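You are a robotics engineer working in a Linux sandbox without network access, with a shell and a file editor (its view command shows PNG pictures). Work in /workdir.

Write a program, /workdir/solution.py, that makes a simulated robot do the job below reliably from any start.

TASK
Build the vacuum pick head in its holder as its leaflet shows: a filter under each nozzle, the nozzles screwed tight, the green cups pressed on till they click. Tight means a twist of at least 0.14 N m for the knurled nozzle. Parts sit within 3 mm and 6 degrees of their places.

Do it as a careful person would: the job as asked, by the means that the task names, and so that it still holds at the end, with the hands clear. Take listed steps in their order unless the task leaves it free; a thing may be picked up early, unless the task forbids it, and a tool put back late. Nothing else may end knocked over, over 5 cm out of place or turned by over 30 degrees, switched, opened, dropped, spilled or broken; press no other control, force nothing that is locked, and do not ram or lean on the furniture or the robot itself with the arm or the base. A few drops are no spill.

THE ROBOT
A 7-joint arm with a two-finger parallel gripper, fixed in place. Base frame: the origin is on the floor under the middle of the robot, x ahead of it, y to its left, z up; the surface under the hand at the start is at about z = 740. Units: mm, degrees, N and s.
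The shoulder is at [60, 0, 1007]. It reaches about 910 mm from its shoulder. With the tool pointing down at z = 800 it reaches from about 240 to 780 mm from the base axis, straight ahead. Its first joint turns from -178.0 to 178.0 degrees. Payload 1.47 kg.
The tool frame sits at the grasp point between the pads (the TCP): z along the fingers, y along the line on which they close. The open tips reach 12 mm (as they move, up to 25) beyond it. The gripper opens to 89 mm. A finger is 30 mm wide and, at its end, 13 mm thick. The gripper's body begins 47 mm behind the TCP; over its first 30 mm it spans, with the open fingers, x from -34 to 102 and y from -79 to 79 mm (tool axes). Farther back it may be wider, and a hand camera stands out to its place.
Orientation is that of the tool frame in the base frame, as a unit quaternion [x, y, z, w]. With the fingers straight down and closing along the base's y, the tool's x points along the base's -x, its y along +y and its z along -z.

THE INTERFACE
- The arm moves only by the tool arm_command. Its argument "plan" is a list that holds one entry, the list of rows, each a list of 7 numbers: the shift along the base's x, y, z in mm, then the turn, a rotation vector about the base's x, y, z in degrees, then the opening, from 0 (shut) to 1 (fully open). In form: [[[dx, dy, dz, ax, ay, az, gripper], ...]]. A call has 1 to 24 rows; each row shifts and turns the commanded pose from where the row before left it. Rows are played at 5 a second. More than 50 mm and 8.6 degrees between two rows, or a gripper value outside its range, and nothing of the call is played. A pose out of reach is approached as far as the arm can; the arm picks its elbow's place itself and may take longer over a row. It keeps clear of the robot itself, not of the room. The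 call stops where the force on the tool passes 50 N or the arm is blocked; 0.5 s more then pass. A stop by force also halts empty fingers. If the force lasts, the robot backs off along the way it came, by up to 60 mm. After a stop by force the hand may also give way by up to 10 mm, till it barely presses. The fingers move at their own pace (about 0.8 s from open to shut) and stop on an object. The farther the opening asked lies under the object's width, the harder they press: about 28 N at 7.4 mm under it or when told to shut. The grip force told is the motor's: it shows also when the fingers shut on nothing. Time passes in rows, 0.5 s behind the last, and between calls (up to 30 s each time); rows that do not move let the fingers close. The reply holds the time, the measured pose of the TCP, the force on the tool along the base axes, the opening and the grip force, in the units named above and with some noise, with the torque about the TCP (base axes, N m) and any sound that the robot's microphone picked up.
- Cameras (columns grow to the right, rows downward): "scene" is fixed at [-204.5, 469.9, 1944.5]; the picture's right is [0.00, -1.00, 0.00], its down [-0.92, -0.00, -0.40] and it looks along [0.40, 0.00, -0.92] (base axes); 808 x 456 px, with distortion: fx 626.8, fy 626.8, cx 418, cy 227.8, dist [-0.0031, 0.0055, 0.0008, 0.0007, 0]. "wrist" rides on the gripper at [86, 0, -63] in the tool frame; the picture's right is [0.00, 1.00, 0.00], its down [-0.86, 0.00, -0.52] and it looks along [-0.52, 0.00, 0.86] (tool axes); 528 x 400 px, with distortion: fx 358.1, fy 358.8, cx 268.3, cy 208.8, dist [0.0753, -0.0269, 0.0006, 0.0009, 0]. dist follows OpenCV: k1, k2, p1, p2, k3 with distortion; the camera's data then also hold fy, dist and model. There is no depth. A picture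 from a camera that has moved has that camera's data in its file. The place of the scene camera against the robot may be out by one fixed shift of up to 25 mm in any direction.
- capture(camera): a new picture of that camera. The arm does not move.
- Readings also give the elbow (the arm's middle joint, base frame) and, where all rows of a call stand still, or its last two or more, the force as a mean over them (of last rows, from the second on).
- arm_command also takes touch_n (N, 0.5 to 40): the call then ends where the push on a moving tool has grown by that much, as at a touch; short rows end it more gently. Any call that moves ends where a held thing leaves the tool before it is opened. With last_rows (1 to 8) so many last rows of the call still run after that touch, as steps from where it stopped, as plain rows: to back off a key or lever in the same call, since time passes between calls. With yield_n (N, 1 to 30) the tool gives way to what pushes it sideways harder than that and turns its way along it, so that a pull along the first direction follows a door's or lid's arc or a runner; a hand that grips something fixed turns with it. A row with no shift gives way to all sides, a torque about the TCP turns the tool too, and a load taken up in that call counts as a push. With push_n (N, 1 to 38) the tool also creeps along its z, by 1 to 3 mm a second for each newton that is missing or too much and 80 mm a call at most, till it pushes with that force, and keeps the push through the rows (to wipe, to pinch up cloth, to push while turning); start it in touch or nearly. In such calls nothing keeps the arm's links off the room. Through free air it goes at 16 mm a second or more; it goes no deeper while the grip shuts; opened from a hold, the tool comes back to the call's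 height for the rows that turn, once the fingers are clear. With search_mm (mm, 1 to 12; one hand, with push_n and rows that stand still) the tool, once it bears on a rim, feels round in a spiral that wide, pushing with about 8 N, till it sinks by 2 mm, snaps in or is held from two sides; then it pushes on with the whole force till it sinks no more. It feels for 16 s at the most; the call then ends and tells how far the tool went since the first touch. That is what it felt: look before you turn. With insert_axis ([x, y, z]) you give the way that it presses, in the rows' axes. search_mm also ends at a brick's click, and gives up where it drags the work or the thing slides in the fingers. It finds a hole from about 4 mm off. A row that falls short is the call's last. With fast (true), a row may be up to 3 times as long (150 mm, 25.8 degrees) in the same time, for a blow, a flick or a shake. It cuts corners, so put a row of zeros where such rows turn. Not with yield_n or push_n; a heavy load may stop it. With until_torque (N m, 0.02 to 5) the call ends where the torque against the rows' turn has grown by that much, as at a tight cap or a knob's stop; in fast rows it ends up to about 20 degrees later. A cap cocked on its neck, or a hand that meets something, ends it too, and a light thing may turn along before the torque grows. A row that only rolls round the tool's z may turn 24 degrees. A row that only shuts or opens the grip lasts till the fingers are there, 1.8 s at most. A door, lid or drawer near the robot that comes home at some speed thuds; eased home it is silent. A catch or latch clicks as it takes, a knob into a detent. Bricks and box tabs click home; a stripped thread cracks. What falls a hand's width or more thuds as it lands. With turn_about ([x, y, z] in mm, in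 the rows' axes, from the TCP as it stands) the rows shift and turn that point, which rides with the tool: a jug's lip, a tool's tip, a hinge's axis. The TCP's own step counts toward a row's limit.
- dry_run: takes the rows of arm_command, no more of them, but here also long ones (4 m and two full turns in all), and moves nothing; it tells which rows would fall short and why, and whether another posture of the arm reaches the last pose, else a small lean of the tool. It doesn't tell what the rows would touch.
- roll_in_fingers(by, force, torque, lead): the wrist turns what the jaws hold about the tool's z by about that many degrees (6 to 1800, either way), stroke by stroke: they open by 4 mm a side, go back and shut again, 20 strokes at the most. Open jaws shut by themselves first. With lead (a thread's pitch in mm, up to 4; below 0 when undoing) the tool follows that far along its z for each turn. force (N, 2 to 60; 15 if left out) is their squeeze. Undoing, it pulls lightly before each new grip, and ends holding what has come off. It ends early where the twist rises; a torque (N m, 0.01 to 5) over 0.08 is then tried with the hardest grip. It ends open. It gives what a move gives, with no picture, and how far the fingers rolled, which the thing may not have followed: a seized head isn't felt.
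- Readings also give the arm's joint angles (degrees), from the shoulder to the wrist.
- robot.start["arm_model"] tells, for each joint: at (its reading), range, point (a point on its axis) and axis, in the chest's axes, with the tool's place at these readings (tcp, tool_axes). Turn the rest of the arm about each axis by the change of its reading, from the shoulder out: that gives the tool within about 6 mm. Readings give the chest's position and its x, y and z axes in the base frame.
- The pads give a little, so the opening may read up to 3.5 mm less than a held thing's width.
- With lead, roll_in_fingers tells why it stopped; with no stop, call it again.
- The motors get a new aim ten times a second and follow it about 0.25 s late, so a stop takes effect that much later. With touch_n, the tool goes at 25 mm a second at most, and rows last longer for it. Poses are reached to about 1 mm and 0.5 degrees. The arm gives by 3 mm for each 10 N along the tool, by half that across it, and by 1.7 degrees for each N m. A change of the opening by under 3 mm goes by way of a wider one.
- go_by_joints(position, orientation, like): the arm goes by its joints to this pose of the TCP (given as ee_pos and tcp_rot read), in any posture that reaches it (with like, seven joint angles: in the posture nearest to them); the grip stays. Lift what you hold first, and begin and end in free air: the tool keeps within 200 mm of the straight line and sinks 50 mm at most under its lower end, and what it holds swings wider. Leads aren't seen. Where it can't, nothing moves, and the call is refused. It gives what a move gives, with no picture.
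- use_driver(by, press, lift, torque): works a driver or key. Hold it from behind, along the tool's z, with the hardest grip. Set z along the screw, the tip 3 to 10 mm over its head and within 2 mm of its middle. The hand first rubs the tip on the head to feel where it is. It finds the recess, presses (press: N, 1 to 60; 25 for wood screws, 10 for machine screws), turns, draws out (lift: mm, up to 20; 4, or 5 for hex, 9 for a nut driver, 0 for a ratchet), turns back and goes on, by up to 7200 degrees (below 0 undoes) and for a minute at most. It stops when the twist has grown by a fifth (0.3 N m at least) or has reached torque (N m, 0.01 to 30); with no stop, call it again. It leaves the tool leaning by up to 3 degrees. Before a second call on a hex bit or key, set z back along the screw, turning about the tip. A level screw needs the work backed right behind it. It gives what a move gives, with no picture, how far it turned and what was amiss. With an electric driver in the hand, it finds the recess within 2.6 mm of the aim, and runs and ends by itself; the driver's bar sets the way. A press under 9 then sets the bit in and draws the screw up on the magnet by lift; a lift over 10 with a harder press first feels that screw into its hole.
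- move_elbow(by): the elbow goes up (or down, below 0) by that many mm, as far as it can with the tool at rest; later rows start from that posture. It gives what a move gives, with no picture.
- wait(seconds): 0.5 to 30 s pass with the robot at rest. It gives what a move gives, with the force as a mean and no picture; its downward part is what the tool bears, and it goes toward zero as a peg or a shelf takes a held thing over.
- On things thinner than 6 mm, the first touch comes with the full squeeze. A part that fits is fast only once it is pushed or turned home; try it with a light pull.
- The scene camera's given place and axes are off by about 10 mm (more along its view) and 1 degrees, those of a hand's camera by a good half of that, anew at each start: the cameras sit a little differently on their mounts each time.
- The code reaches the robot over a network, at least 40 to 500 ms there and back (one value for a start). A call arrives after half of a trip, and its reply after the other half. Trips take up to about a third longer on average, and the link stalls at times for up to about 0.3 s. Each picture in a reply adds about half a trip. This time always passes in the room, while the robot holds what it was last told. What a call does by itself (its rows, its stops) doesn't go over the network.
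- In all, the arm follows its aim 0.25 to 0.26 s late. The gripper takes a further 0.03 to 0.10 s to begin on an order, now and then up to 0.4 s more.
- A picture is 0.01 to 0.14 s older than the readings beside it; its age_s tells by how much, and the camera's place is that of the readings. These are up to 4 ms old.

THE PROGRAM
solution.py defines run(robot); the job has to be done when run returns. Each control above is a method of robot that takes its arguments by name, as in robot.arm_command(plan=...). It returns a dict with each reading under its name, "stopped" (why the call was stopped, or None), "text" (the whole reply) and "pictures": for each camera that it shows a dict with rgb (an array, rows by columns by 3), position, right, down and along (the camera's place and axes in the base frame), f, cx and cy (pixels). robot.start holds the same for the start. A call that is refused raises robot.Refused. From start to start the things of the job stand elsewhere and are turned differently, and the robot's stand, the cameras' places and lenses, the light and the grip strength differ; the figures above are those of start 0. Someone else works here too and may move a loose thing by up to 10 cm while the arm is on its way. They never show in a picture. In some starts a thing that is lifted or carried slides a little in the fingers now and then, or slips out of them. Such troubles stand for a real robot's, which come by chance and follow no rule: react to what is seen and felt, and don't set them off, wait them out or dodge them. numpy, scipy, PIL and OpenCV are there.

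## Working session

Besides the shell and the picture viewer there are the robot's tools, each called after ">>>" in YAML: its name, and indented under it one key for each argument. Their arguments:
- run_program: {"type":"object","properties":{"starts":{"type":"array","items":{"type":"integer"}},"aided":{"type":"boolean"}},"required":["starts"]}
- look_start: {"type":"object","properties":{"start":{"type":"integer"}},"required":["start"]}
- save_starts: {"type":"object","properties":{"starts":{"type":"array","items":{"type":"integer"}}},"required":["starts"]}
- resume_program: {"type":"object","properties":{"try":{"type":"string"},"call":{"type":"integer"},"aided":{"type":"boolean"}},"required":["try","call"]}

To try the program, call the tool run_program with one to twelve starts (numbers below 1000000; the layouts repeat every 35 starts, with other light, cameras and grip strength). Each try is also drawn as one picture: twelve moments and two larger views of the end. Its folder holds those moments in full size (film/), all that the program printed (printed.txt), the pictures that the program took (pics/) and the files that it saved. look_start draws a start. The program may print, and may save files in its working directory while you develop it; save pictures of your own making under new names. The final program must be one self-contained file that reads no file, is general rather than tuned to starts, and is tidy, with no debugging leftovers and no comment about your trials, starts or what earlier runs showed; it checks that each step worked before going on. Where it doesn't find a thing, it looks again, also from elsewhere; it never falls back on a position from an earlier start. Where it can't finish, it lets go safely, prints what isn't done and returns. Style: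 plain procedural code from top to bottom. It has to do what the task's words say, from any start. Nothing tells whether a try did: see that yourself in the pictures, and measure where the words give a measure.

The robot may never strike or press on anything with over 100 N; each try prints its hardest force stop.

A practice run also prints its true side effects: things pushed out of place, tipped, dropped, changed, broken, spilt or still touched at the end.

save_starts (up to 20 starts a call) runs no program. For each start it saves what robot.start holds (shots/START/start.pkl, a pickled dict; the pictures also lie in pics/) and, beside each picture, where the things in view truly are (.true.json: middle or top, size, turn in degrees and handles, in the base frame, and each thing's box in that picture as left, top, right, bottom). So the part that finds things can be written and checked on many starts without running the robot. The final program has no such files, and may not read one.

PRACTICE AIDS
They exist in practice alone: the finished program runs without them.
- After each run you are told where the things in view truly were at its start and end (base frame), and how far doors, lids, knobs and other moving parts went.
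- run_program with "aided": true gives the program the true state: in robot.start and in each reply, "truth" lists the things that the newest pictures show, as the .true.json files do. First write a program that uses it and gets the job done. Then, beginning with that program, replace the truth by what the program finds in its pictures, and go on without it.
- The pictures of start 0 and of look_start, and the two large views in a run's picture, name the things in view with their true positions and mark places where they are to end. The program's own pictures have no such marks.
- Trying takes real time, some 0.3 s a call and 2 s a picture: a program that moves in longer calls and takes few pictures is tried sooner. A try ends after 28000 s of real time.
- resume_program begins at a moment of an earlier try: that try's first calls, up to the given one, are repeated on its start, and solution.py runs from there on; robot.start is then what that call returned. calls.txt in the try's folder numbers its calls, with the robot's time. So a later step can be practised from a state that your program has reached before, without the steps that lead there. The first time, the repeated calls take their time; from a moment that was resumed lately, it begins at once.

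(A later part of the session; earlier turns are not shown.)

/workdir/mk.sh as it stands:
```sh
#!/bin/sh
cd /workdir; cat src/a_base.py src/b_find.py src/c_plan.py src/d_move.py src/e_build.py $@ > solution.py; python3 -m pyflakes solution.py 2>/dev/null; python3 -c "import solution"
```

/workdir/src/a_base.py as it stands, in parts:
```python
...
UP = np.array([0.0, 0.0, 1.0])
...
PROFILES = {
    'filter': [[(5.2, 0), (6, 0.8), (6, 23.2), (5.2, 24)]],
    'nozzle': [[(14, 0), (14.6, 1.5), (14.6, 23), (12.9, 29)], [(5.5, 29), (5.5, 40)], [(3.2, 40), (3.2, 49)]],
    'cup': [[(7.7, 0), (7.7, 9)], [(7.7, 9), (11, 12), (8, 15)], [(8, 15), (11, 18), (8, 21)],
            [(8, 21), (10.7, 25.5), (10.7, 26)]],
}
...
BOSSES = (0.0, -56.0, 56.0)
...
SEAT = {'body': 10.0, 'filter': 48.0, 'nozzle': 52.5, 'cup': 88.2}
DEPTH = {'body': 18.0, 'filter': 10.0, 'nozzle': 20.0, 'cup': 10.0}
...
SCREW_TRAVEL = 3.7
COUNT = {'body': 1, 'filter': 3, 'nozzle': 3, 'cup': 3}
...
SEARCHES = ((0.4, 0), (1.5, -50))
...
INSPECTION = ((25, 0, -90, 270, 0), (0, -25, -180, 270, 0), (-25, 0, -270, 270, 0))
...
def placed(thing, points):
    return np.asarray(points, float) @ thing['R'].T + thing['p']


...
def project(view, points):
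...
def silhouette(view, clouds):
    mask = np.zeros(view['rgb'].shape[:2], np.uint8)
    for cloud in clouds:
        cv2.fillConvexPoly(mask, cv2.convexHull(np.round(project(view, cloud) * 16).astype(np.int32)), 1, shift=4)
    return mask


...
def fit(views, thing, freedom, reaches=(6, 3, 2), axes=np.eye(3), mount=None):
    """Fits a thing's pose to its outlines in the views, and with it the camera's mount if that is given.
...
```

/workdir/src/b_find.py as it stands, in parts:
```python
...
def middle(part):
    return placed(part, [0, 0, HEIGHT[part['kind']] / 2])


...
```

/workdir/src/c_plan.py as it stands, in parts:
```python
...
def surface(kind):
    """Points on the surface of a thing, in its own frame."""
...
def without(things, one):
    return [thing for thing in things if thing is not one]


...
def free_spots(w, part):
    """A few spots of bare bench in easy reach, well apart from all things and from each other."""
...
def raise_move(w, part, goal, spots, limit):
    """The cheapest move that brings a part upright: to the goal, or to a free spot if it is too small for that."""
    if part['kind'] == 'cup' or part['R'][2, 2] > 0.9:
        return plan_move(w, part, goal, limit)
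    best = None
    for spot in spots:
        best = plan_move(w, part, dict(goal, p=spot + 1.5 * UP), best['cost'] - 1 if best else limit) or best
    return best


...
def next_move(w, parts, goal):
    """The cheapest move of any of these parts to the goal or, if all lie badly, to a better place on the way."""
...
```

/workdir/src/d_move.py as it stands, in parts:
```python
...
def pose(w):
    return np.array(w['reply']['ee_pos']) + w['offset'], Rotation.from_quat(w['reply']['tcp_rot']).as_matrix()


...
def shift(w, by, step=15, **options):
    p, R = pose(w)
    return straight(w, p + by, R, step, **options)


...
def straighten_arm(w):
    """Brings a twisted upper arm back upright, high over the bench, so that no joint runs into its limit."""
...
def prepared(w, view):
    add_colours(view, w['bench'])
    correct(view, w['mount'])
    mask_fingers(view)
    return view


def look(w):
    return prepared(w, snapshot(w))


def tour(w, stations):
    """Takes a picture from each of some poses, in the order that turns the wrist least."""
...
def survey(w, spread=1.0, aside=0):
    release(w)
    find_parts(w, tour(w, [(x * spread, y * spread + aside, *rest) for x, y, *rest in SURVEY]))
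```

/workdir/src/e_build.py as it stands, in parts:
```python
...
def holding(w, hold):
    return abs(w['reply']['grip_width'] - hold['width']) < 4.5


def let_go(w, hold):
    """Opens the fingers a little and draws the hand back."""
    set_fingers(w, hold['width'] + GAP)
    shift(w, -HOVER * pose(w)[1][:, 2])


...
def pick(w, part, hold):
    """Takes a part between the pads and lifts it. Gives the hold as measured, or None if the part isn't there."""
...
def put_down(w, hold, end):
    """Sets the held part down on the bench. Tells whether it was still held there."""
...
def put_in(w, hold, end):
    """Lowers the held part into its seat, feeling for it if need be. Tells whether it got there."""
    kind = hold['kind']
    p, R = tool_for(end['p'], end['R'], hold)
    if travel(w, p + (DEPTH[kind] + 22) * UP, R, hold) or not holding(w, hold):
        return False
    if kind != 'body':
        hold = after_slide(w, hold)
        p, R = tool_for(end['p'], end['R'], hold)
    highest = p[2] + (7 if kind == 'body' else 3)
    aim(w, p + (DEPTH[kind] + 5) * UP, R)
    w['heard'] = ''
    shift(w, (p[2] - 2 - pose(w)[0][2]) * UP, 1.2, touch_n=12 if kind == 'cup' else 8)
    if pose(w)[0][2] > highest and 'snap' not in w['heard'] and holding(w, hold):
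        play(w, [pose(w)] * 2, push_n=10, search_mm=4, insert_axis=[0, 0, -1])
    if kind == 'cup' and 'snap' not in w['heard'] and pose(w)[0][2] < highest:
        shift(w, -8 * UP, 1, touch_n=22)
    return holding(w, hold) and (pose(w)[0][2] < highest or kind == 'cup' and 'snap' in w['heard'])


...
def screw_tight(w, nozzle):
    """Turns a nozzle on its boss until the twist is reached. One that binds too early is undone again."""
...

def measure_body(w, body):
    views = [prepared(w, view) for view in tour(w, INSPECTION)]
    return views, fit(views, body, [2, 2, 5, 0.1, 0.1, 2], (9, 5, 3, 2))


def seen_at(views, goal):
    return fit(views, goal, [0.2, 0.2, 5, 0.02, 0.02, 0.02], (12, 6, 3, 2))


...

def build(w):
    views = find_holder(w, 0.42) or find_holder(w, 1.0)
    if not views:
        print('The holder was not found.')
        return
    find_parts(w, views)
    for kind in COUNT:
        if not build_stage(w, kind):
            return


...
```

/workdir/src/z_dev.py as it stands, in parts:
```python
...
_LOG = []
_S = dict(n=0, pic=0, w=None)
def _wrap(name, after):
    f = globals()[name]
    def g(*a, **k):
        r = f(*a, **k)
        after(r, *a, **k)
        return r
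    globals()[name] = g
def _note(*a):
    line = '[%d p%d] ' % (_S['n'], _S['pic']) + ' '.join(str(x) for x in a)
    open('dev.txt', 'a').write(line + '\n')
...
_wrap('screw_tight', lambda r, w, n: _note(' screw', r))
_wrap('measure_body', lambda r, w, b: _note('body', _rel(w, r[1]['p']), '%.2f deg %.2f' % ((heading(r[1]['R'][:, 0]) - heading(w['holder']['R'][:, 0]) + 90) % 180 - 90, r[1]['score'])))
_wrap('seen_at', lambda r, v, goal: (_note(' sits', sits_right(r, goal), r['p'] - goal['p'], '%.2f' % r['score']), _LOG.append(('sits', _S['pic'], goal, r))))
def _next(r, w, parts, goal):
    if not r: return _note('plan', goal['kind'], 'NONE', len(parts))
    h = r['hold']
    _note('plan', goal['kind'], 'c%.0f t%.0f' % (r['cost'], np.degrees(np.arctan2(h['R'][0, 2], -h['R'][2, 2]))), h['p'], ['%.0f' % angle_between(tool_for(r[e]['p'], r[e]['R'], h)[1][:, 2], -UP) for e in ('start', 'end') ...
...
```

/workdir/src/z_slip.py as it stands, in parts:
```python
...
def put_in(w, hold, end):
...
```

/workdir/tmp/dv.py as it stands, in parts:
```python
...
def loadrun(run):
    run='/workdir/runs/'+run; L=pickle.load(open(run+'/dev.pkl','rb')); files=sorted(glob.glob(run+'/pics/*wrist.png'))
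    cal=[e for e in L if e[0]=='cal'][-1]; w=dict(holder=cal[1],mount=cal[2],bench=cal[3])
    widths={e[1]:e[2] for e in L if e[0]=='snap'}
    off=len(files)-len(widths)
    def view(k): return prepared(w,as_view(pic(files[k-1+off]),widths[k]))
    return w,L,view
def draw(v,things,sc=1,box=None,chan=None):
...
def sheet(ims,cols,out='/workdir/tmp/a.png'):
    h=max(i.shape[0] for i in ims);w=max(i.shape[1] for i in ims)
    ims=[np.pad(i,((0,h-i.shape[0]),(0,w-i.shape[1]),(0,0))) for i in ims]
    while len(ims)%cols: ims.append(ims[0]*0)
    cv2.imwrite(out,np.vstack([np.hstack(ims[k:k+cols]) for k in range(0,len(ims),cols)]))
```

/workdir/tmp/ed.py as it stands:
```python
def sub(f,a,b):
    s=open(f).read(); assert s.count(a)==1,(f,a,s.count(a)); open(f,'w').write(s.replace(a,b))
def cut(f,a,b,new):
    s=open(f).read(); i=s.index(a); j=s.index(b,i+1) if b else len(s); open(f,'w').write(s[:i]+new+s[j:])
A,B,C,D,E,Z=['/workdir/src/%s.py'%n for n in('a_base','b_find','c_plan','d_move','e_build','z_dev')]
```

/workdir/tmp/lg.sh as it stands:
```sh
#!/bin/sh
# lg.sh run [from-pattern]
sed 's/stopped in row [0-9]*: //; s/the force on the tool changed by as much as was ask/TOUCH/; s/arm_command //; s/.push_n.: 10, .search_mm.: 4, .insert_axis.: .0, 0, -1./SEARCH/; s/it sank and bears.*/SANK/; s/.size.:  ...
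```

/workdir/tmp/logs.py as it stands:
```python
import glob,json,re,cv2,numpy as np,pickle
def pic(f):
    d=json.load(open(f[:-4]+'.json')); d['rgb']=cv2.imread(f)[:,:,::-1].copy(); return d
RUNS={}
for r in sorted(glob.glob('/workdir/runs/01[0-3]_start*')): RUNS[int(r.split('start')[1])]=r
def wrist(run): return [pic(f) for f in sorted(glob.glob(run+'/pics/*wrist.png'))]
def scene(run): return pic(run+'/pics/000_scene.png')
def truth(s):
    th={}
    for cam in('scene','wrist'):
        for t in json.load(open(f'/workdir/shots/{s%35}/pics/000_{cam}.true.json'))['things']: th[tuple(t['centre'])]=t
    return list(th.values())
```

View /workdir/runs/018_start30/film.png

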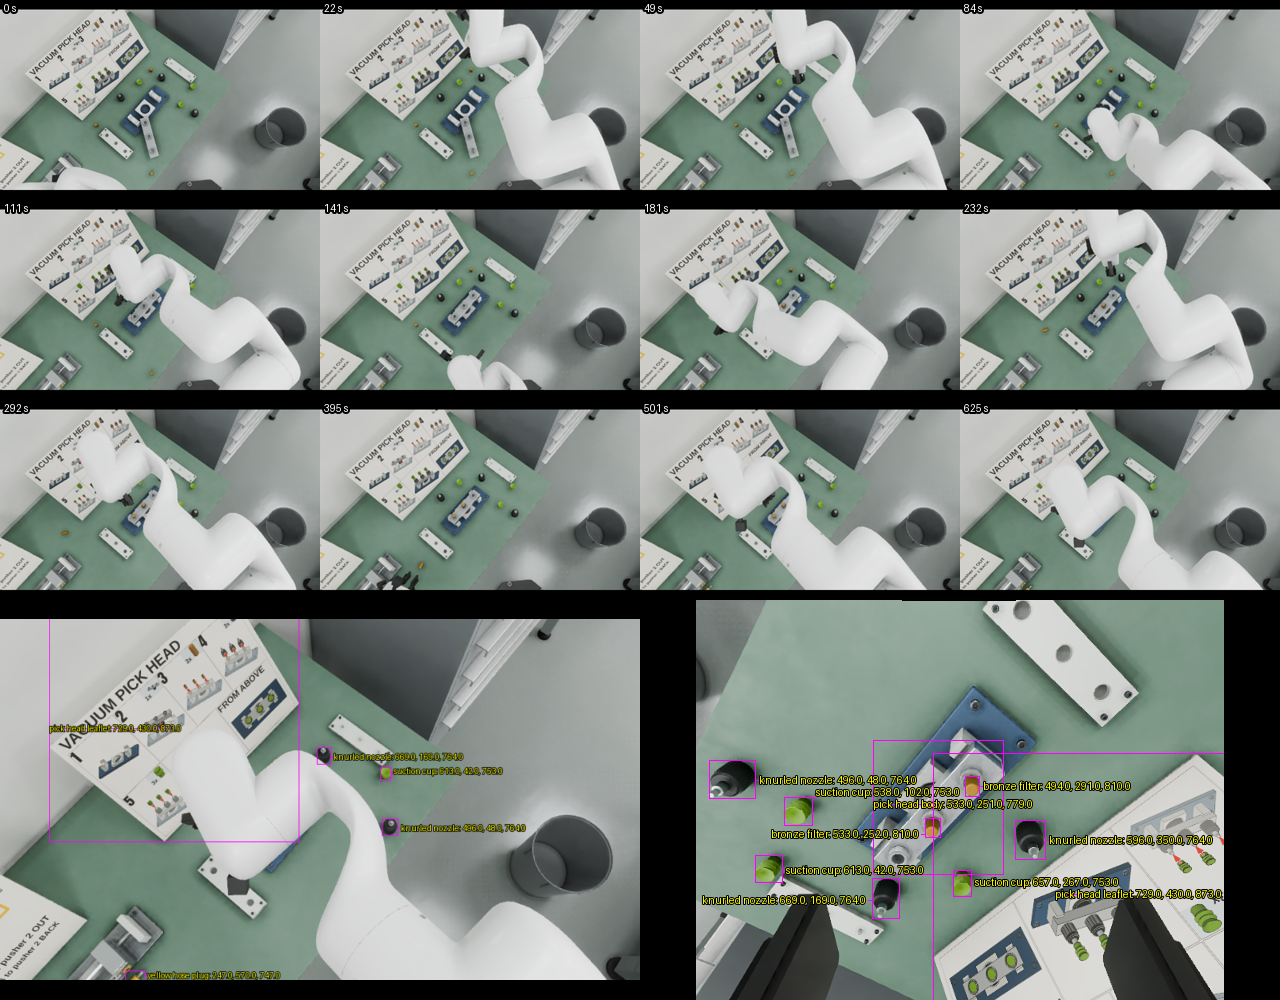

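```bash
cd /workdir/tmp && cat > q8.py <<'EOF'
from dv import *
w,L,view=loadrun('018_start30')
t=np.array([170,520,746.]); ims=[]
for k in list(range(41,78)):
    v=view(k); px=project(v,t)
    if 40<px[0]<490 and 40<px[1]<360:
        im=draw(v,[],2,(t,90)); cv2.putText(im,str(k),(3,14),0,0.5,(0,0,255),1); ims.append(im)
sheet(ims,4)
EOF
python3 q8.py
```

```text
(no output)
```

View /workdir/tmp/a.png

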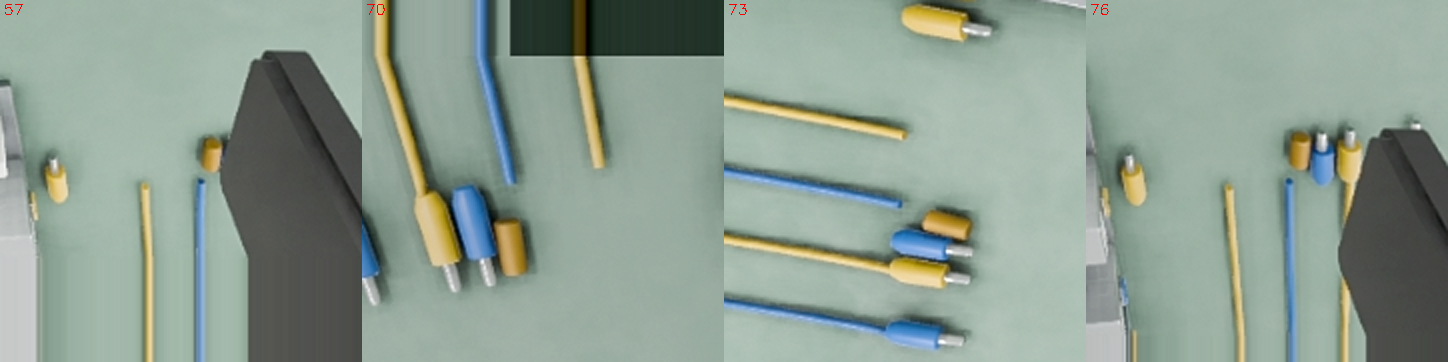

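```bash
cd /workdir/tmp && cat > q8.py <<'EOF'
from dv import *
w,L,view=loadrun('018_start25')
ims=[]
for e in L:
    if e[0]=='seen' and e[1] in (104,105,117,118):
        v=view(e[1]); t=middle(e[2]); print(e[1],e[2]['p'],e[3] and (e[3]['p'],e[3]['score']))
        ims.append(draw(v,[e[2]],3,(t,60)));ims.append(draw(v,[e[2]],3,(t,60),'yellow'))
sheet(ims,4)
EOF
python3 q8.py; grep -h 'seen' ../runs/01[78]*/dev.txt | awk '{print $4, $NF}' | sort | awk '{a[$1]=a[$1]" "$2} END{for(k in a) print k, substr(a[k],1,120)}'
```

```text
104 [487.58 396.   739.82] (array([487.29, 395.03, 739.82]), np.float64(0.7633587786259542))
105 [487.29 395.03 739.82] None
117 [370.71 195.76 751.08] (array([371.47, 195.98, 751.08]), np.float64(0.7586206896551724))
118 [371.47 195.98 751.08] (array([371.89, 195.96, 751.1 ]), np.float64(0.6440677966101694))
body  0.35 0.37 0.40 0.50 0.64 0.68 0.69 0.71 0.71 0.72 0.74 0.76 0.77 0.79 0.80 0.80 0.80 0.83 0.84 0.87 0.89 0.89 0.90 0.92
cup  0.17 0.58 0.58 0.63 0.64 0.65 0.65 0.65 0.67 0.68 0.68 0.69 0.69 0.69 0.69 0.69 0.69 0.70 0.70 0.70 0.70 0.71 0.72 0.72
filter  0.00 0.83 0.83 0.83 0.85 0.86 0.86 0.87 0.87 0.88 0.88 0.88 0.89 0.90 0.90 0.90 0.91 0.91 0.92 0.92 0.92 0.92 0.92 0.93
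nozzle  0.00 0.00 0.53 0.56 0.57 0.58 0.58 0.59 0.61 0.63 0.63 0.63 0.64 0.64 0.64 0.65 0.65 0.65 0.67 0.67 0.67 0.67 0.67 0.67
```

View /workdir/tmp/a.png

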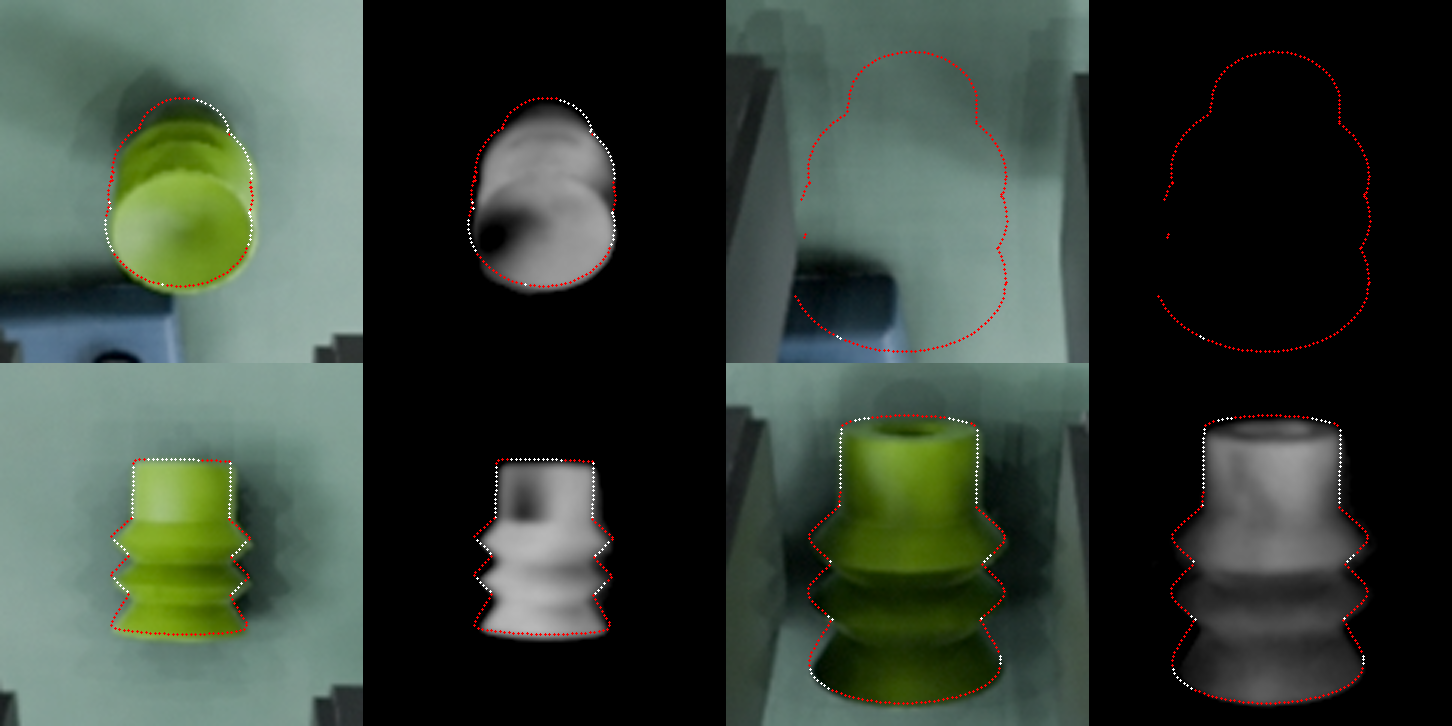

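```bash
cd /workdir/tmp && cat > q9.py <<'EOF'
from dv import *
import re,os
res={}
for run in sorted(os.listdir('/workdir/runs')):
    if run[:3] not in('017','018'): continue
    w,L,view=loadrun(run); h=w['holder']
    ks=[int(m.group(1)) for m in re.finditer(r'p(\d+)\] body ',open(f'/workdir/runs/{run}/dev.txt').read())]
    body=dict(h,kind='body',p=placed(h,[0,0,10]))
    for stage,k in enumerate(ks):
        vs=[view(j) for j in(k-2,k-1,k)]
        body=fit(vs,body,[2,2,5,.1,.1,2],(9,5,3,2))
        for n,kind in enumerate(PROFILES):
            if n not in(stage,stage-1): continue
            for x in BOSSES:
                g=dict(body,kind=kind,p=placed(body,[x,0,SEAT[kind]-(3.7 if kind=='nozzle' and n<stage else 0)]))
                s=seen_at(vs,g); res.setdefault((kind,n<stage),[]).append((s['score'],*((s['p']-g['p'])@h['R'])))
for k,v in res.items():
    v=np.array(v); print(k,len(v),'score',np.percentile(v[:,0],[0,10,50,90,100]),'dz',np.percentile(v[:,3],[0,10,50,90,100]),'xy',abs(v[:,1:3]).max(0))
EOF
python3 q9.py; grep -h 'sits' ../runs/01[78]*/dev.txt | awk '{print $4,$NF}' | sort | awk '{a[$1]=a[$1]" "$2} END{for(k in a) print k, substr(a[k],1,120)}'
```

```text
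('filter', False) 48 score [0.23 0.31 0.36 0.4  0.45] dz [-13.93 -13.54   8.24   8.77   9.17] xy [0.66 0.43]
('filter', True) 45 score [0.5  0.53 0.58 0.64 0.68] dz [-0.19  0.08  0.41  0.6   0.74] xy [0.55 0.57]
('nozzle', False) 45 score [0.07 0.11 0.16 0.22 0.25] dz [-1.93 -1.01  0.26  1.37  4.65] xy [0.81 0.86]
('nozzle', True) 42 score [0.75 0.76 0.82 0.84 0.87] dz [-0.92 -0.78 -0.57 -0.35 -0.13] xy [0.25 0.36]
('cup', False) 42 score [0.04 0.05 0.11 0.21 0.27] dz [ 3.97  5.36  6.93  8.31 11.56] xy [0.73 0.81]
('cup', True) 39 score [0.72 0.76 0.88 0.92 0.94] dz [1.04 1.33 1.58 1.85 2.07] xy [0.42 0.34]
True  0.49 0.49 0.49 0.49 0.50 0.50 0.50 0.51 0.51 0.51 0.51 0.51 0.51 0.51 0.52 0.52 0.52 0.53 0.53 0.53 0.54 0.54 0.54 0.54
```

```bash
cd /workdir/tmp && cat > q9.py <<'EOF'
from dv import *
import re,os
res={}
def col(vs,s):
    c='is_grey' if s['kind']=='body' else 'is_'+s['kind']
    return np.mean([v[c][silhouette(v,[placed(s,surface(s['kind']))])>0].mean() for v in vs])
for run in sorted(os.listdir('/workdir/runs')):
    if run[:3] not in('017','018'): continue
    w,L,view=loadrun(run); h=w['holder']
    ks=[int(m.group(1)) for m in re.finditer(r'p(\d+)\] body ',open(f'/workdir/runs/{run}/dev.txt').read())]
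    body0=dict(h,kind='body',p=placed(h,[0,0,10]))
    vs=[view(j) for j in(12,13,14)]; s=fit(vs,body0,[2,2,5,.1,.1,2],(12,6,3,2)); res.setdefault(('body',False),[]).append((s['score'],*((s['p']-body0['p'])@h['R']),col(vs,s)))
    for stage,k in enumerate(ks):
        vs=[view(j) for j in(k-2,k-1,k)]
        body=s=fit(vs,body0,[2,2,5,.1,.1,2],(12,6,3,2)); res.setdefault(('body',True,stage),[]).append((s['score'],*((s['p']-body0['p'])@h['R']),col(vs,s)))
        for n,kind in enumerate(PROFILES):
            if n not in(stage,stage-1): continue
            for x in BOSSES:
                g=dict(body,kind=kind,p=placed(body,[x,0,SEAT[kind]-(3.7 if kind=='nozzle' and n<stage else 0)]))
                s=seen_at(vs,g); res.setdefault((kind,n<stage),[]).append((s['score'],*((s['p']-g['p'])@h['R']),col(vs,s)))
    for e in L:
        if e[0]=='sits':
            v=view(e[1]); s=seen_at([v],e[2]); res.setdefault((s['kind'],'single'),[]).append((s['score'],*((s['p']-e[2]['p'])@h['R']),col([v],s)))
for k,v in res.items():
    v=np.array(v); print(k,len(v),'score',np.percentile(v[:,0],[0,50,100]),'dz',np.percentile(v[:,3],[0,50,100]),'xy',abs(v[:,1:3]).max(0),'col',np.percentile(v[:,4],[0,50,100]))
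EOF
python3 q9.py
```

```text
('body', False) 16 score [0.04 0.06 0.1 ] dz [-1.    1.97  4.84] xy [4.83 2.33] col [0.39 0.41 0.44]
('body', True, 0) 16 score [0.76 0.84 0.89] dz [-0.28 -0.03  0.54] xy [0.78 0.57] col [0.75 0.76 0.81]
('filter', False) 48 score [0.23 0.36 0.45] dz [-13.93   8.25   9.17] xy [0.66 0.43] col [0. 0. 0.]
('body', True, 1) 15 score [0.72 0.79 0.85] dz [-0.67 -0.05  0.87] xy [0.8  0.65] col [0.68 0.71 0.78]
('filter', True) 45 score [0.5  0.58 0.68] dz [-0.19  0.42  0.74] xy [0.54 0.5 ] col [0.62 0.75 0.81]
('nozzle', False) 45 score [0.07 0.16 0.26] dz [-1.91  0.27  5.42] xy [0.86 0.89] col [0.   0.   0.09]
('body', True, 2) 14 score [0.55 0.66 0.69] dz [-0.78 -0.39  0.14] xy [0.7  0.42] col [0.32 0.35 0.39]
('nozzle', True) 42 score [0.75 0.82 0.86] dz [-0.85 -0.59 -0.19] xy [0.24 0.4 ] col [0.62 0.72 0.79]
('cup', False) 42 score [0.04 0.11 0.28] dz [ 3.84  7.12 11.41] xy [0.67 0.92] col [0.   0.   0.08]
('body', True, 3) 13 score [0.47 0.61 0.66] dz [-0.97 -0.4   0.32] xy [0.76 0.74] col [0.22 0.24 0.27]
('cup', True) 39 score [0.71 0.88 0.95] dz [1.03 1.57 2.06] xy [0.42 0.41] col [0.82 0.92 0.95]
('filter', 'single') 68 score [0.49 0.56 0.7 ] dz [-2.3  -0.07  2.21] xy [0.82 0.72] col [0.66 0.79 0.87]
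('nozzle', 'single') 62 score [0.59 0.82 0.93] dz [-4.25 -1.12  1.55] xy [1.04 0.86] col [0.57 0.76 0.82]
('cup', 'single') 56 score [0.64 0.91 1.  ] dz [-0.09  1.08  2.57] xy [0.69 0.75] col [0.73 0.94 0.99]
```

```bash
cd /workdir && for r in runs/01[78]*; do echo -n "$(grep -c snap $r/dev.txt)/$(grep -c 'put cup True' $r/dev.txt) "; done; echo; grep -h 'put cup True' runs/01[78]*/dev.txt | sed 's/.*True//' | awk '{print $NF}' | tr -d ']' | sort -n | tr '\n' ' '; echo;  grep -h snap runs/017*/dev.txt | cut -c1-150 | head -8; grep -h roll_in runs/01[78]*/dev.txt | sed 's/.*fingers rolled: //' | tr -d "]'" | sort -n | tr '\n' ' '; tmp/lg.sh 017_start10 'plan nozzle' | head -24
```

```text
3/3 3/3 3/3 3/3 3/3 3/3 3/3 3/3 3/3 0/0 3/3 3/3 3/3 0/0 3/3 2/2 
-1.2 -0.6 -0.5 -0.5 -0.3 -0.3 -0.3 -0.2 -0.2 -0.2 -0.2 -0.1 -0.1      0.1 0.1 0.1 0.1 0.1 0.2 0.2 0.3 0.3 0.4 0.5 0.6 0.6 0.7 0.9 1.4 1.5 1.5 1.6 1.6 1.7 2.4 2.7 
[205 p52]     arm_command {'touch_n': 12} t 703.1 [534.4 252.1 870.4] F [-1.8, -1.2, 2.8] w 20.6 None ['heard: snap'] 
[221 p56]     arm_command {'touch_n': 12} t 738.8 [492.9 291.1 870.2] F [-1.7, 0.1, 2.8] w 20.6 None ['heard: snap'] 
[256 p62]     arm_command {'touch_n': 12} t 846.4 [587.1 192.5 862.8] F [-0.6, -3.2, 5.7] w 20.7 None ['heard: snap'] 
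[218 p52]     arm_command {'touch_n': 12} t 638.3 [357.4 568.7 868.7] F [-0.6, -0.7, 3.2] w 21.1 None ['heard: snap'] 
[236 p56]     arm_command {'touch_n': 12} t 674.5 [317.9 607.7 870.8] F [-1.1, -2.1, 4.4] w 20.8 None ['heard: snap'] 
[253 p60]     arm_command {'touch_n': 12} t 712.4 [403.9 531.3 868.8] F [-1.6, -3.0, 5.5] w 20.9 None ['heard: snap'] 
[368 p103]     arm_command {'touch_n': 12} t 966.1 [321.8 532.1 870.7] F [-0.5, -3.5, 4.1] w 20.9 None ['heard: snap'] 
[430 p120]     arm_command {'touch_n': 12} t 1097.4 [283.4 576.9 871.3] F [-2.0, -4.3, 6.3] w 20.9 None ['heard: snap'] 
1.0  2.0  2.0  2.0  2.0  2.0  2.0  11.0  11.0  11.0  11.0  11.0  11.0  12.0  18.0  21.0  21.0  55.0  93.0  1020.0  1041.0  1048.0  1048.0  1048.0  1050.0  1050.0  1050.0  1051.0  1053.0  1055.0  1055.0  1056.0  1060.0  1060.0  1060.0  1060.0  1060.0  1060.0  1060.0  1060.0  1060.0  1060.0  1063.0  1066.0  1068.0  1068.0  1069.0  1070.0  1071.0  1078.0  1078.0  1078.0  1079.0  1080.0  1080.0  1082.0  1087.0  1088.0  1088.0  1090.0  1093.0  1100.0  1104.0  [114 p34] plan nozzle c2 t0 [-0. 0. 33.] ['0', '0'] 
[117 p35] seen nozzle [617.7 334. 740. ] [-0.2 -0.6 -0. ] 0.91
[120 p36] seen nozzle [617.5 333.4 740. ] [ 0.2 0.1 -0. ] 0.70
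[122 p36] pick [-0.4 0. -0.8] 28.4 [ 22 44 12 77 -10 60 16]
[124 p37] held [-0.4 0. 32.2] same 1.00
[126 p37] aim [-0.5 -0. -0.1] [ 15 20 14 111 -7 50 7]
[128 p37] put nozzle True [0.1 0. 0.6]
[133 p37] ROLL t 367.1 [533.6 251.1 832.6] F [0.5, -0.1, -0.4] w 43.4 None ['fingers rolled: 1060.0'] 
[134 p37] ROLL t 387.5 [533.5 251.3 832.7] F [-0.4, -0.2, -0.9] w 42.2 TIGHT ['fingers rolled: 11.0'] 
[136 p37] screw True
[137 p38] sits True [-0.3 0.3 -0.4] 0.91
[137 p38] plan nozzle c2 t0 [-0. 0. 33.] ['0', '0'] 
[140 p39] seen nozzle [336.1 218.7 740. ] [ 0.4 -0.2 -0. ] 0.93
[143 p40] seen nozzle [336.5 218.5 740. ] [-0. -0.1 -0. ] 0.75
[145 p40] pick [-0.4 0. 0.6] 30.0 [ 20 -8 19 152 4 37 -5]
[147 p41] held [-0.4 0. 33.6] same 0.92
[151 p41] aim [-0.2 0.5 0.7] [ 19 18 16 114 -6 49 43]
[153 p41] put nozzle True [0.1 0.5 0.2]
[158 p41] ROLL t 500.2 [493.6 289.9 832.2] F [0.1, -0.2, 0.5] w 44.9 None ['fingers rolled: 1020.0'] 
[159 p41] ROLL t 524.5 [493.2 289.5 832.7] F [0.3, 1.2, 0.5] w 45.3 TIGHT ['fingers rolled: 93.0'] 
[161 p41] screw True
[162 p42] sits True [ 0.1 -0.5 -1.2] 0.93
[162 p42] plan nozzle c4 t0 [-0. 0. 33.] ['0', '0'] 
[165 p43] seen nozzle [647.6 245. 740. ] [ 0.1 -0.4 -0. ] 0.81
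```

```bash
cd /workdir/tmp && cat > e1.py <<'EOF'
from ed import *
sub(C,"part['kind'] == 'cup' or part['R'][2, 2] > 0.9:","part['kind'] == 'cup' or abs(part['R'][2, 2]) > 0.9:")
sub(E,"    return holding(w, hold) and (pose(w)[0][2] < highest or kind == 'cup' and 'snap' in w['heard'])",
"    return holding(w, hold) and ('snap' in w['heard'] if kind == 'cup' else pose(w)[0][2] < highest)")
cut(E,"def measure_body(","def build(w)",'''def inspection(w):
    return [prepared(w, view) for view in tour(w, INSPECTION)]


def on_seat(views, goal):
    """The part that some views show on a seat or a little above it, or None."""
    kind = goal['kind']
    seen = fit(views, goal, [2, 2, 5, 0.1, 0.1, 2] if kind == 'body' else [0.2, 0.2, 5, 0.02, 0.02, 0.02], (12, 6, 3, 2))
    cloud = placed(seen, surface(kind))
    coloured = kind == 'body' or np.mean([view['is_' + kind][silhouette(view, [cloud]) > 0].mean() for view in views]) > 0.3
    return seen if coloured and seen['score'] > 0.35 else None


def sits_right(seen, goal):
    return bool(seen) and np.linalg.norm(seen['p'] - goal['p']) < 4


def near_seat(w, goal):
    return [part for part in w['loose'] if part['kind'] == goal['kind'] and np.linalg.norm(part['p'] - goal['p']) < 20]


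def take_stock(w, goal, *search):
    """Surveys the bench anew, and looks whether a part has stayed on the seat that it was meant for."""
    survey(w, *search)
    seen = not near_seat(w, goal) and on_seat(inspection(w), goal)
    if seen:
        w['loose'].append(seen)


def finish_step(w, hold, goal):
    """Lets go of a part in its seat, tightens it if it is a nozzle and looks whether it sits right."""
    let_go(w, hold)
    if goal['kind'] == 'nozzle':
        if not screw_tight(w, goal):
            return False
        goal = dict(goal, p=goal['p'] - SCREW_TRAVEL * UP)
    seen = goal['kind'] != 'body' and on_seat([look(w)], goal)
    if not sits_right(seen, goal):
        seen = on_seat(inspection(w), goal)
    if sits_right(seen, goal):
        w['built'].append(seen if goal['kind'] == 'body' else goal)
    return sits_right(seen, goal)


def set_aside(w, hold, end):
    """Puts a part that missed its seat back on the bench, so that it can be taken anew."""
    shift(w, (DEPTH[hold['kind']] + 22) * UP, 5)
    spots = free_spots(w, end)
    return bool(spots) and put_down(w, hold, dict(end, p=spots[0]))


def build_step(w, goal):
    """Brings one of the loose parts to its seat, trying again as things turn out. Tells whether it is there."""
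    searches = list(SEARCHES)
    for _ in range(12):
        straighten_arm(w)
        move = next_move(w, near_seat(w, goal) or [part for part in w['loose'] if part['kind'] == goal['kind']], goal)
        if not move and not searches:
            break
        hold = move and pick(w, move['start'], move['hold'])
        if not hold:
            take_stock(w, goal, *(() if move else searches.pop()))
            continue
        w['loose'] = without(w['loose'], move['part'])
        if move['goal'] is not goal:
            known = put_down(w, hold, move['end'])
        elif not put_in(w, hold, move['end']):
            known = holding(w, hold) and set_aside(w, hold, move['end'])
        elif finish_step(w, hold, goal):
            return True
        else:
            known = False
        if not known:
            take_stock(w, goal)
    return False


def build_stage(w, kind):
    """Fits a part of one kind to each boss, then looks them over and redoes any that is amiss."""
    body = w['built'][0]
    goals = [dict(body, kind=kind, p=placed(body, [x, 0, SEAT[kind]])) for x in BOSSES]
    for _ in range(2):
        if not all(build_step(w, goal) for goal in goals):
            return False
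        views = inspection(w)
        w['built'][0] = on_seat(views, body) or body
        amiss = [part for part in w['built'] if part['kind'] == kind and not sits_right(on_seat(views, part), part)]
        if not amiss:
            return True
        w['built'] = functools.reduce(without, amiss, w['built'])
        goals = [dict(part, p=part['p'] + SCREW_TRAVEL * (kind == 'nozzle') * UP) for part in amiss]
        take_stock(w, goals[0])
    return False


''')
sub(E,"""    for kind in COUNT:
        if not build_stage(w, kind):
            return
""","""    if build_step(w, dict(w['holder'], kind='body', p=placed(w['holder'], SEAT['body'] * UP))):
        all(build_stage(w, kind) for kind in ('filter', 'nozzle', 'cup'))
""")
cut(Z,"_wrap('measure_body'","def _next(","""_wrap('on_seat', lambda r, v, goal: (_note(' sits', goal['kind'], len(v), sits_right(r, goal), _S['fit']['p'] - goal['p'], '%.2f' % _S['fit']['score']), _LOG.append(('sits', _S['pic'], goal, r))))
""")
EOF
python3 e1.py; cd ..; ./mk.sh src/z_dev.py
```

```text
(no output)
```

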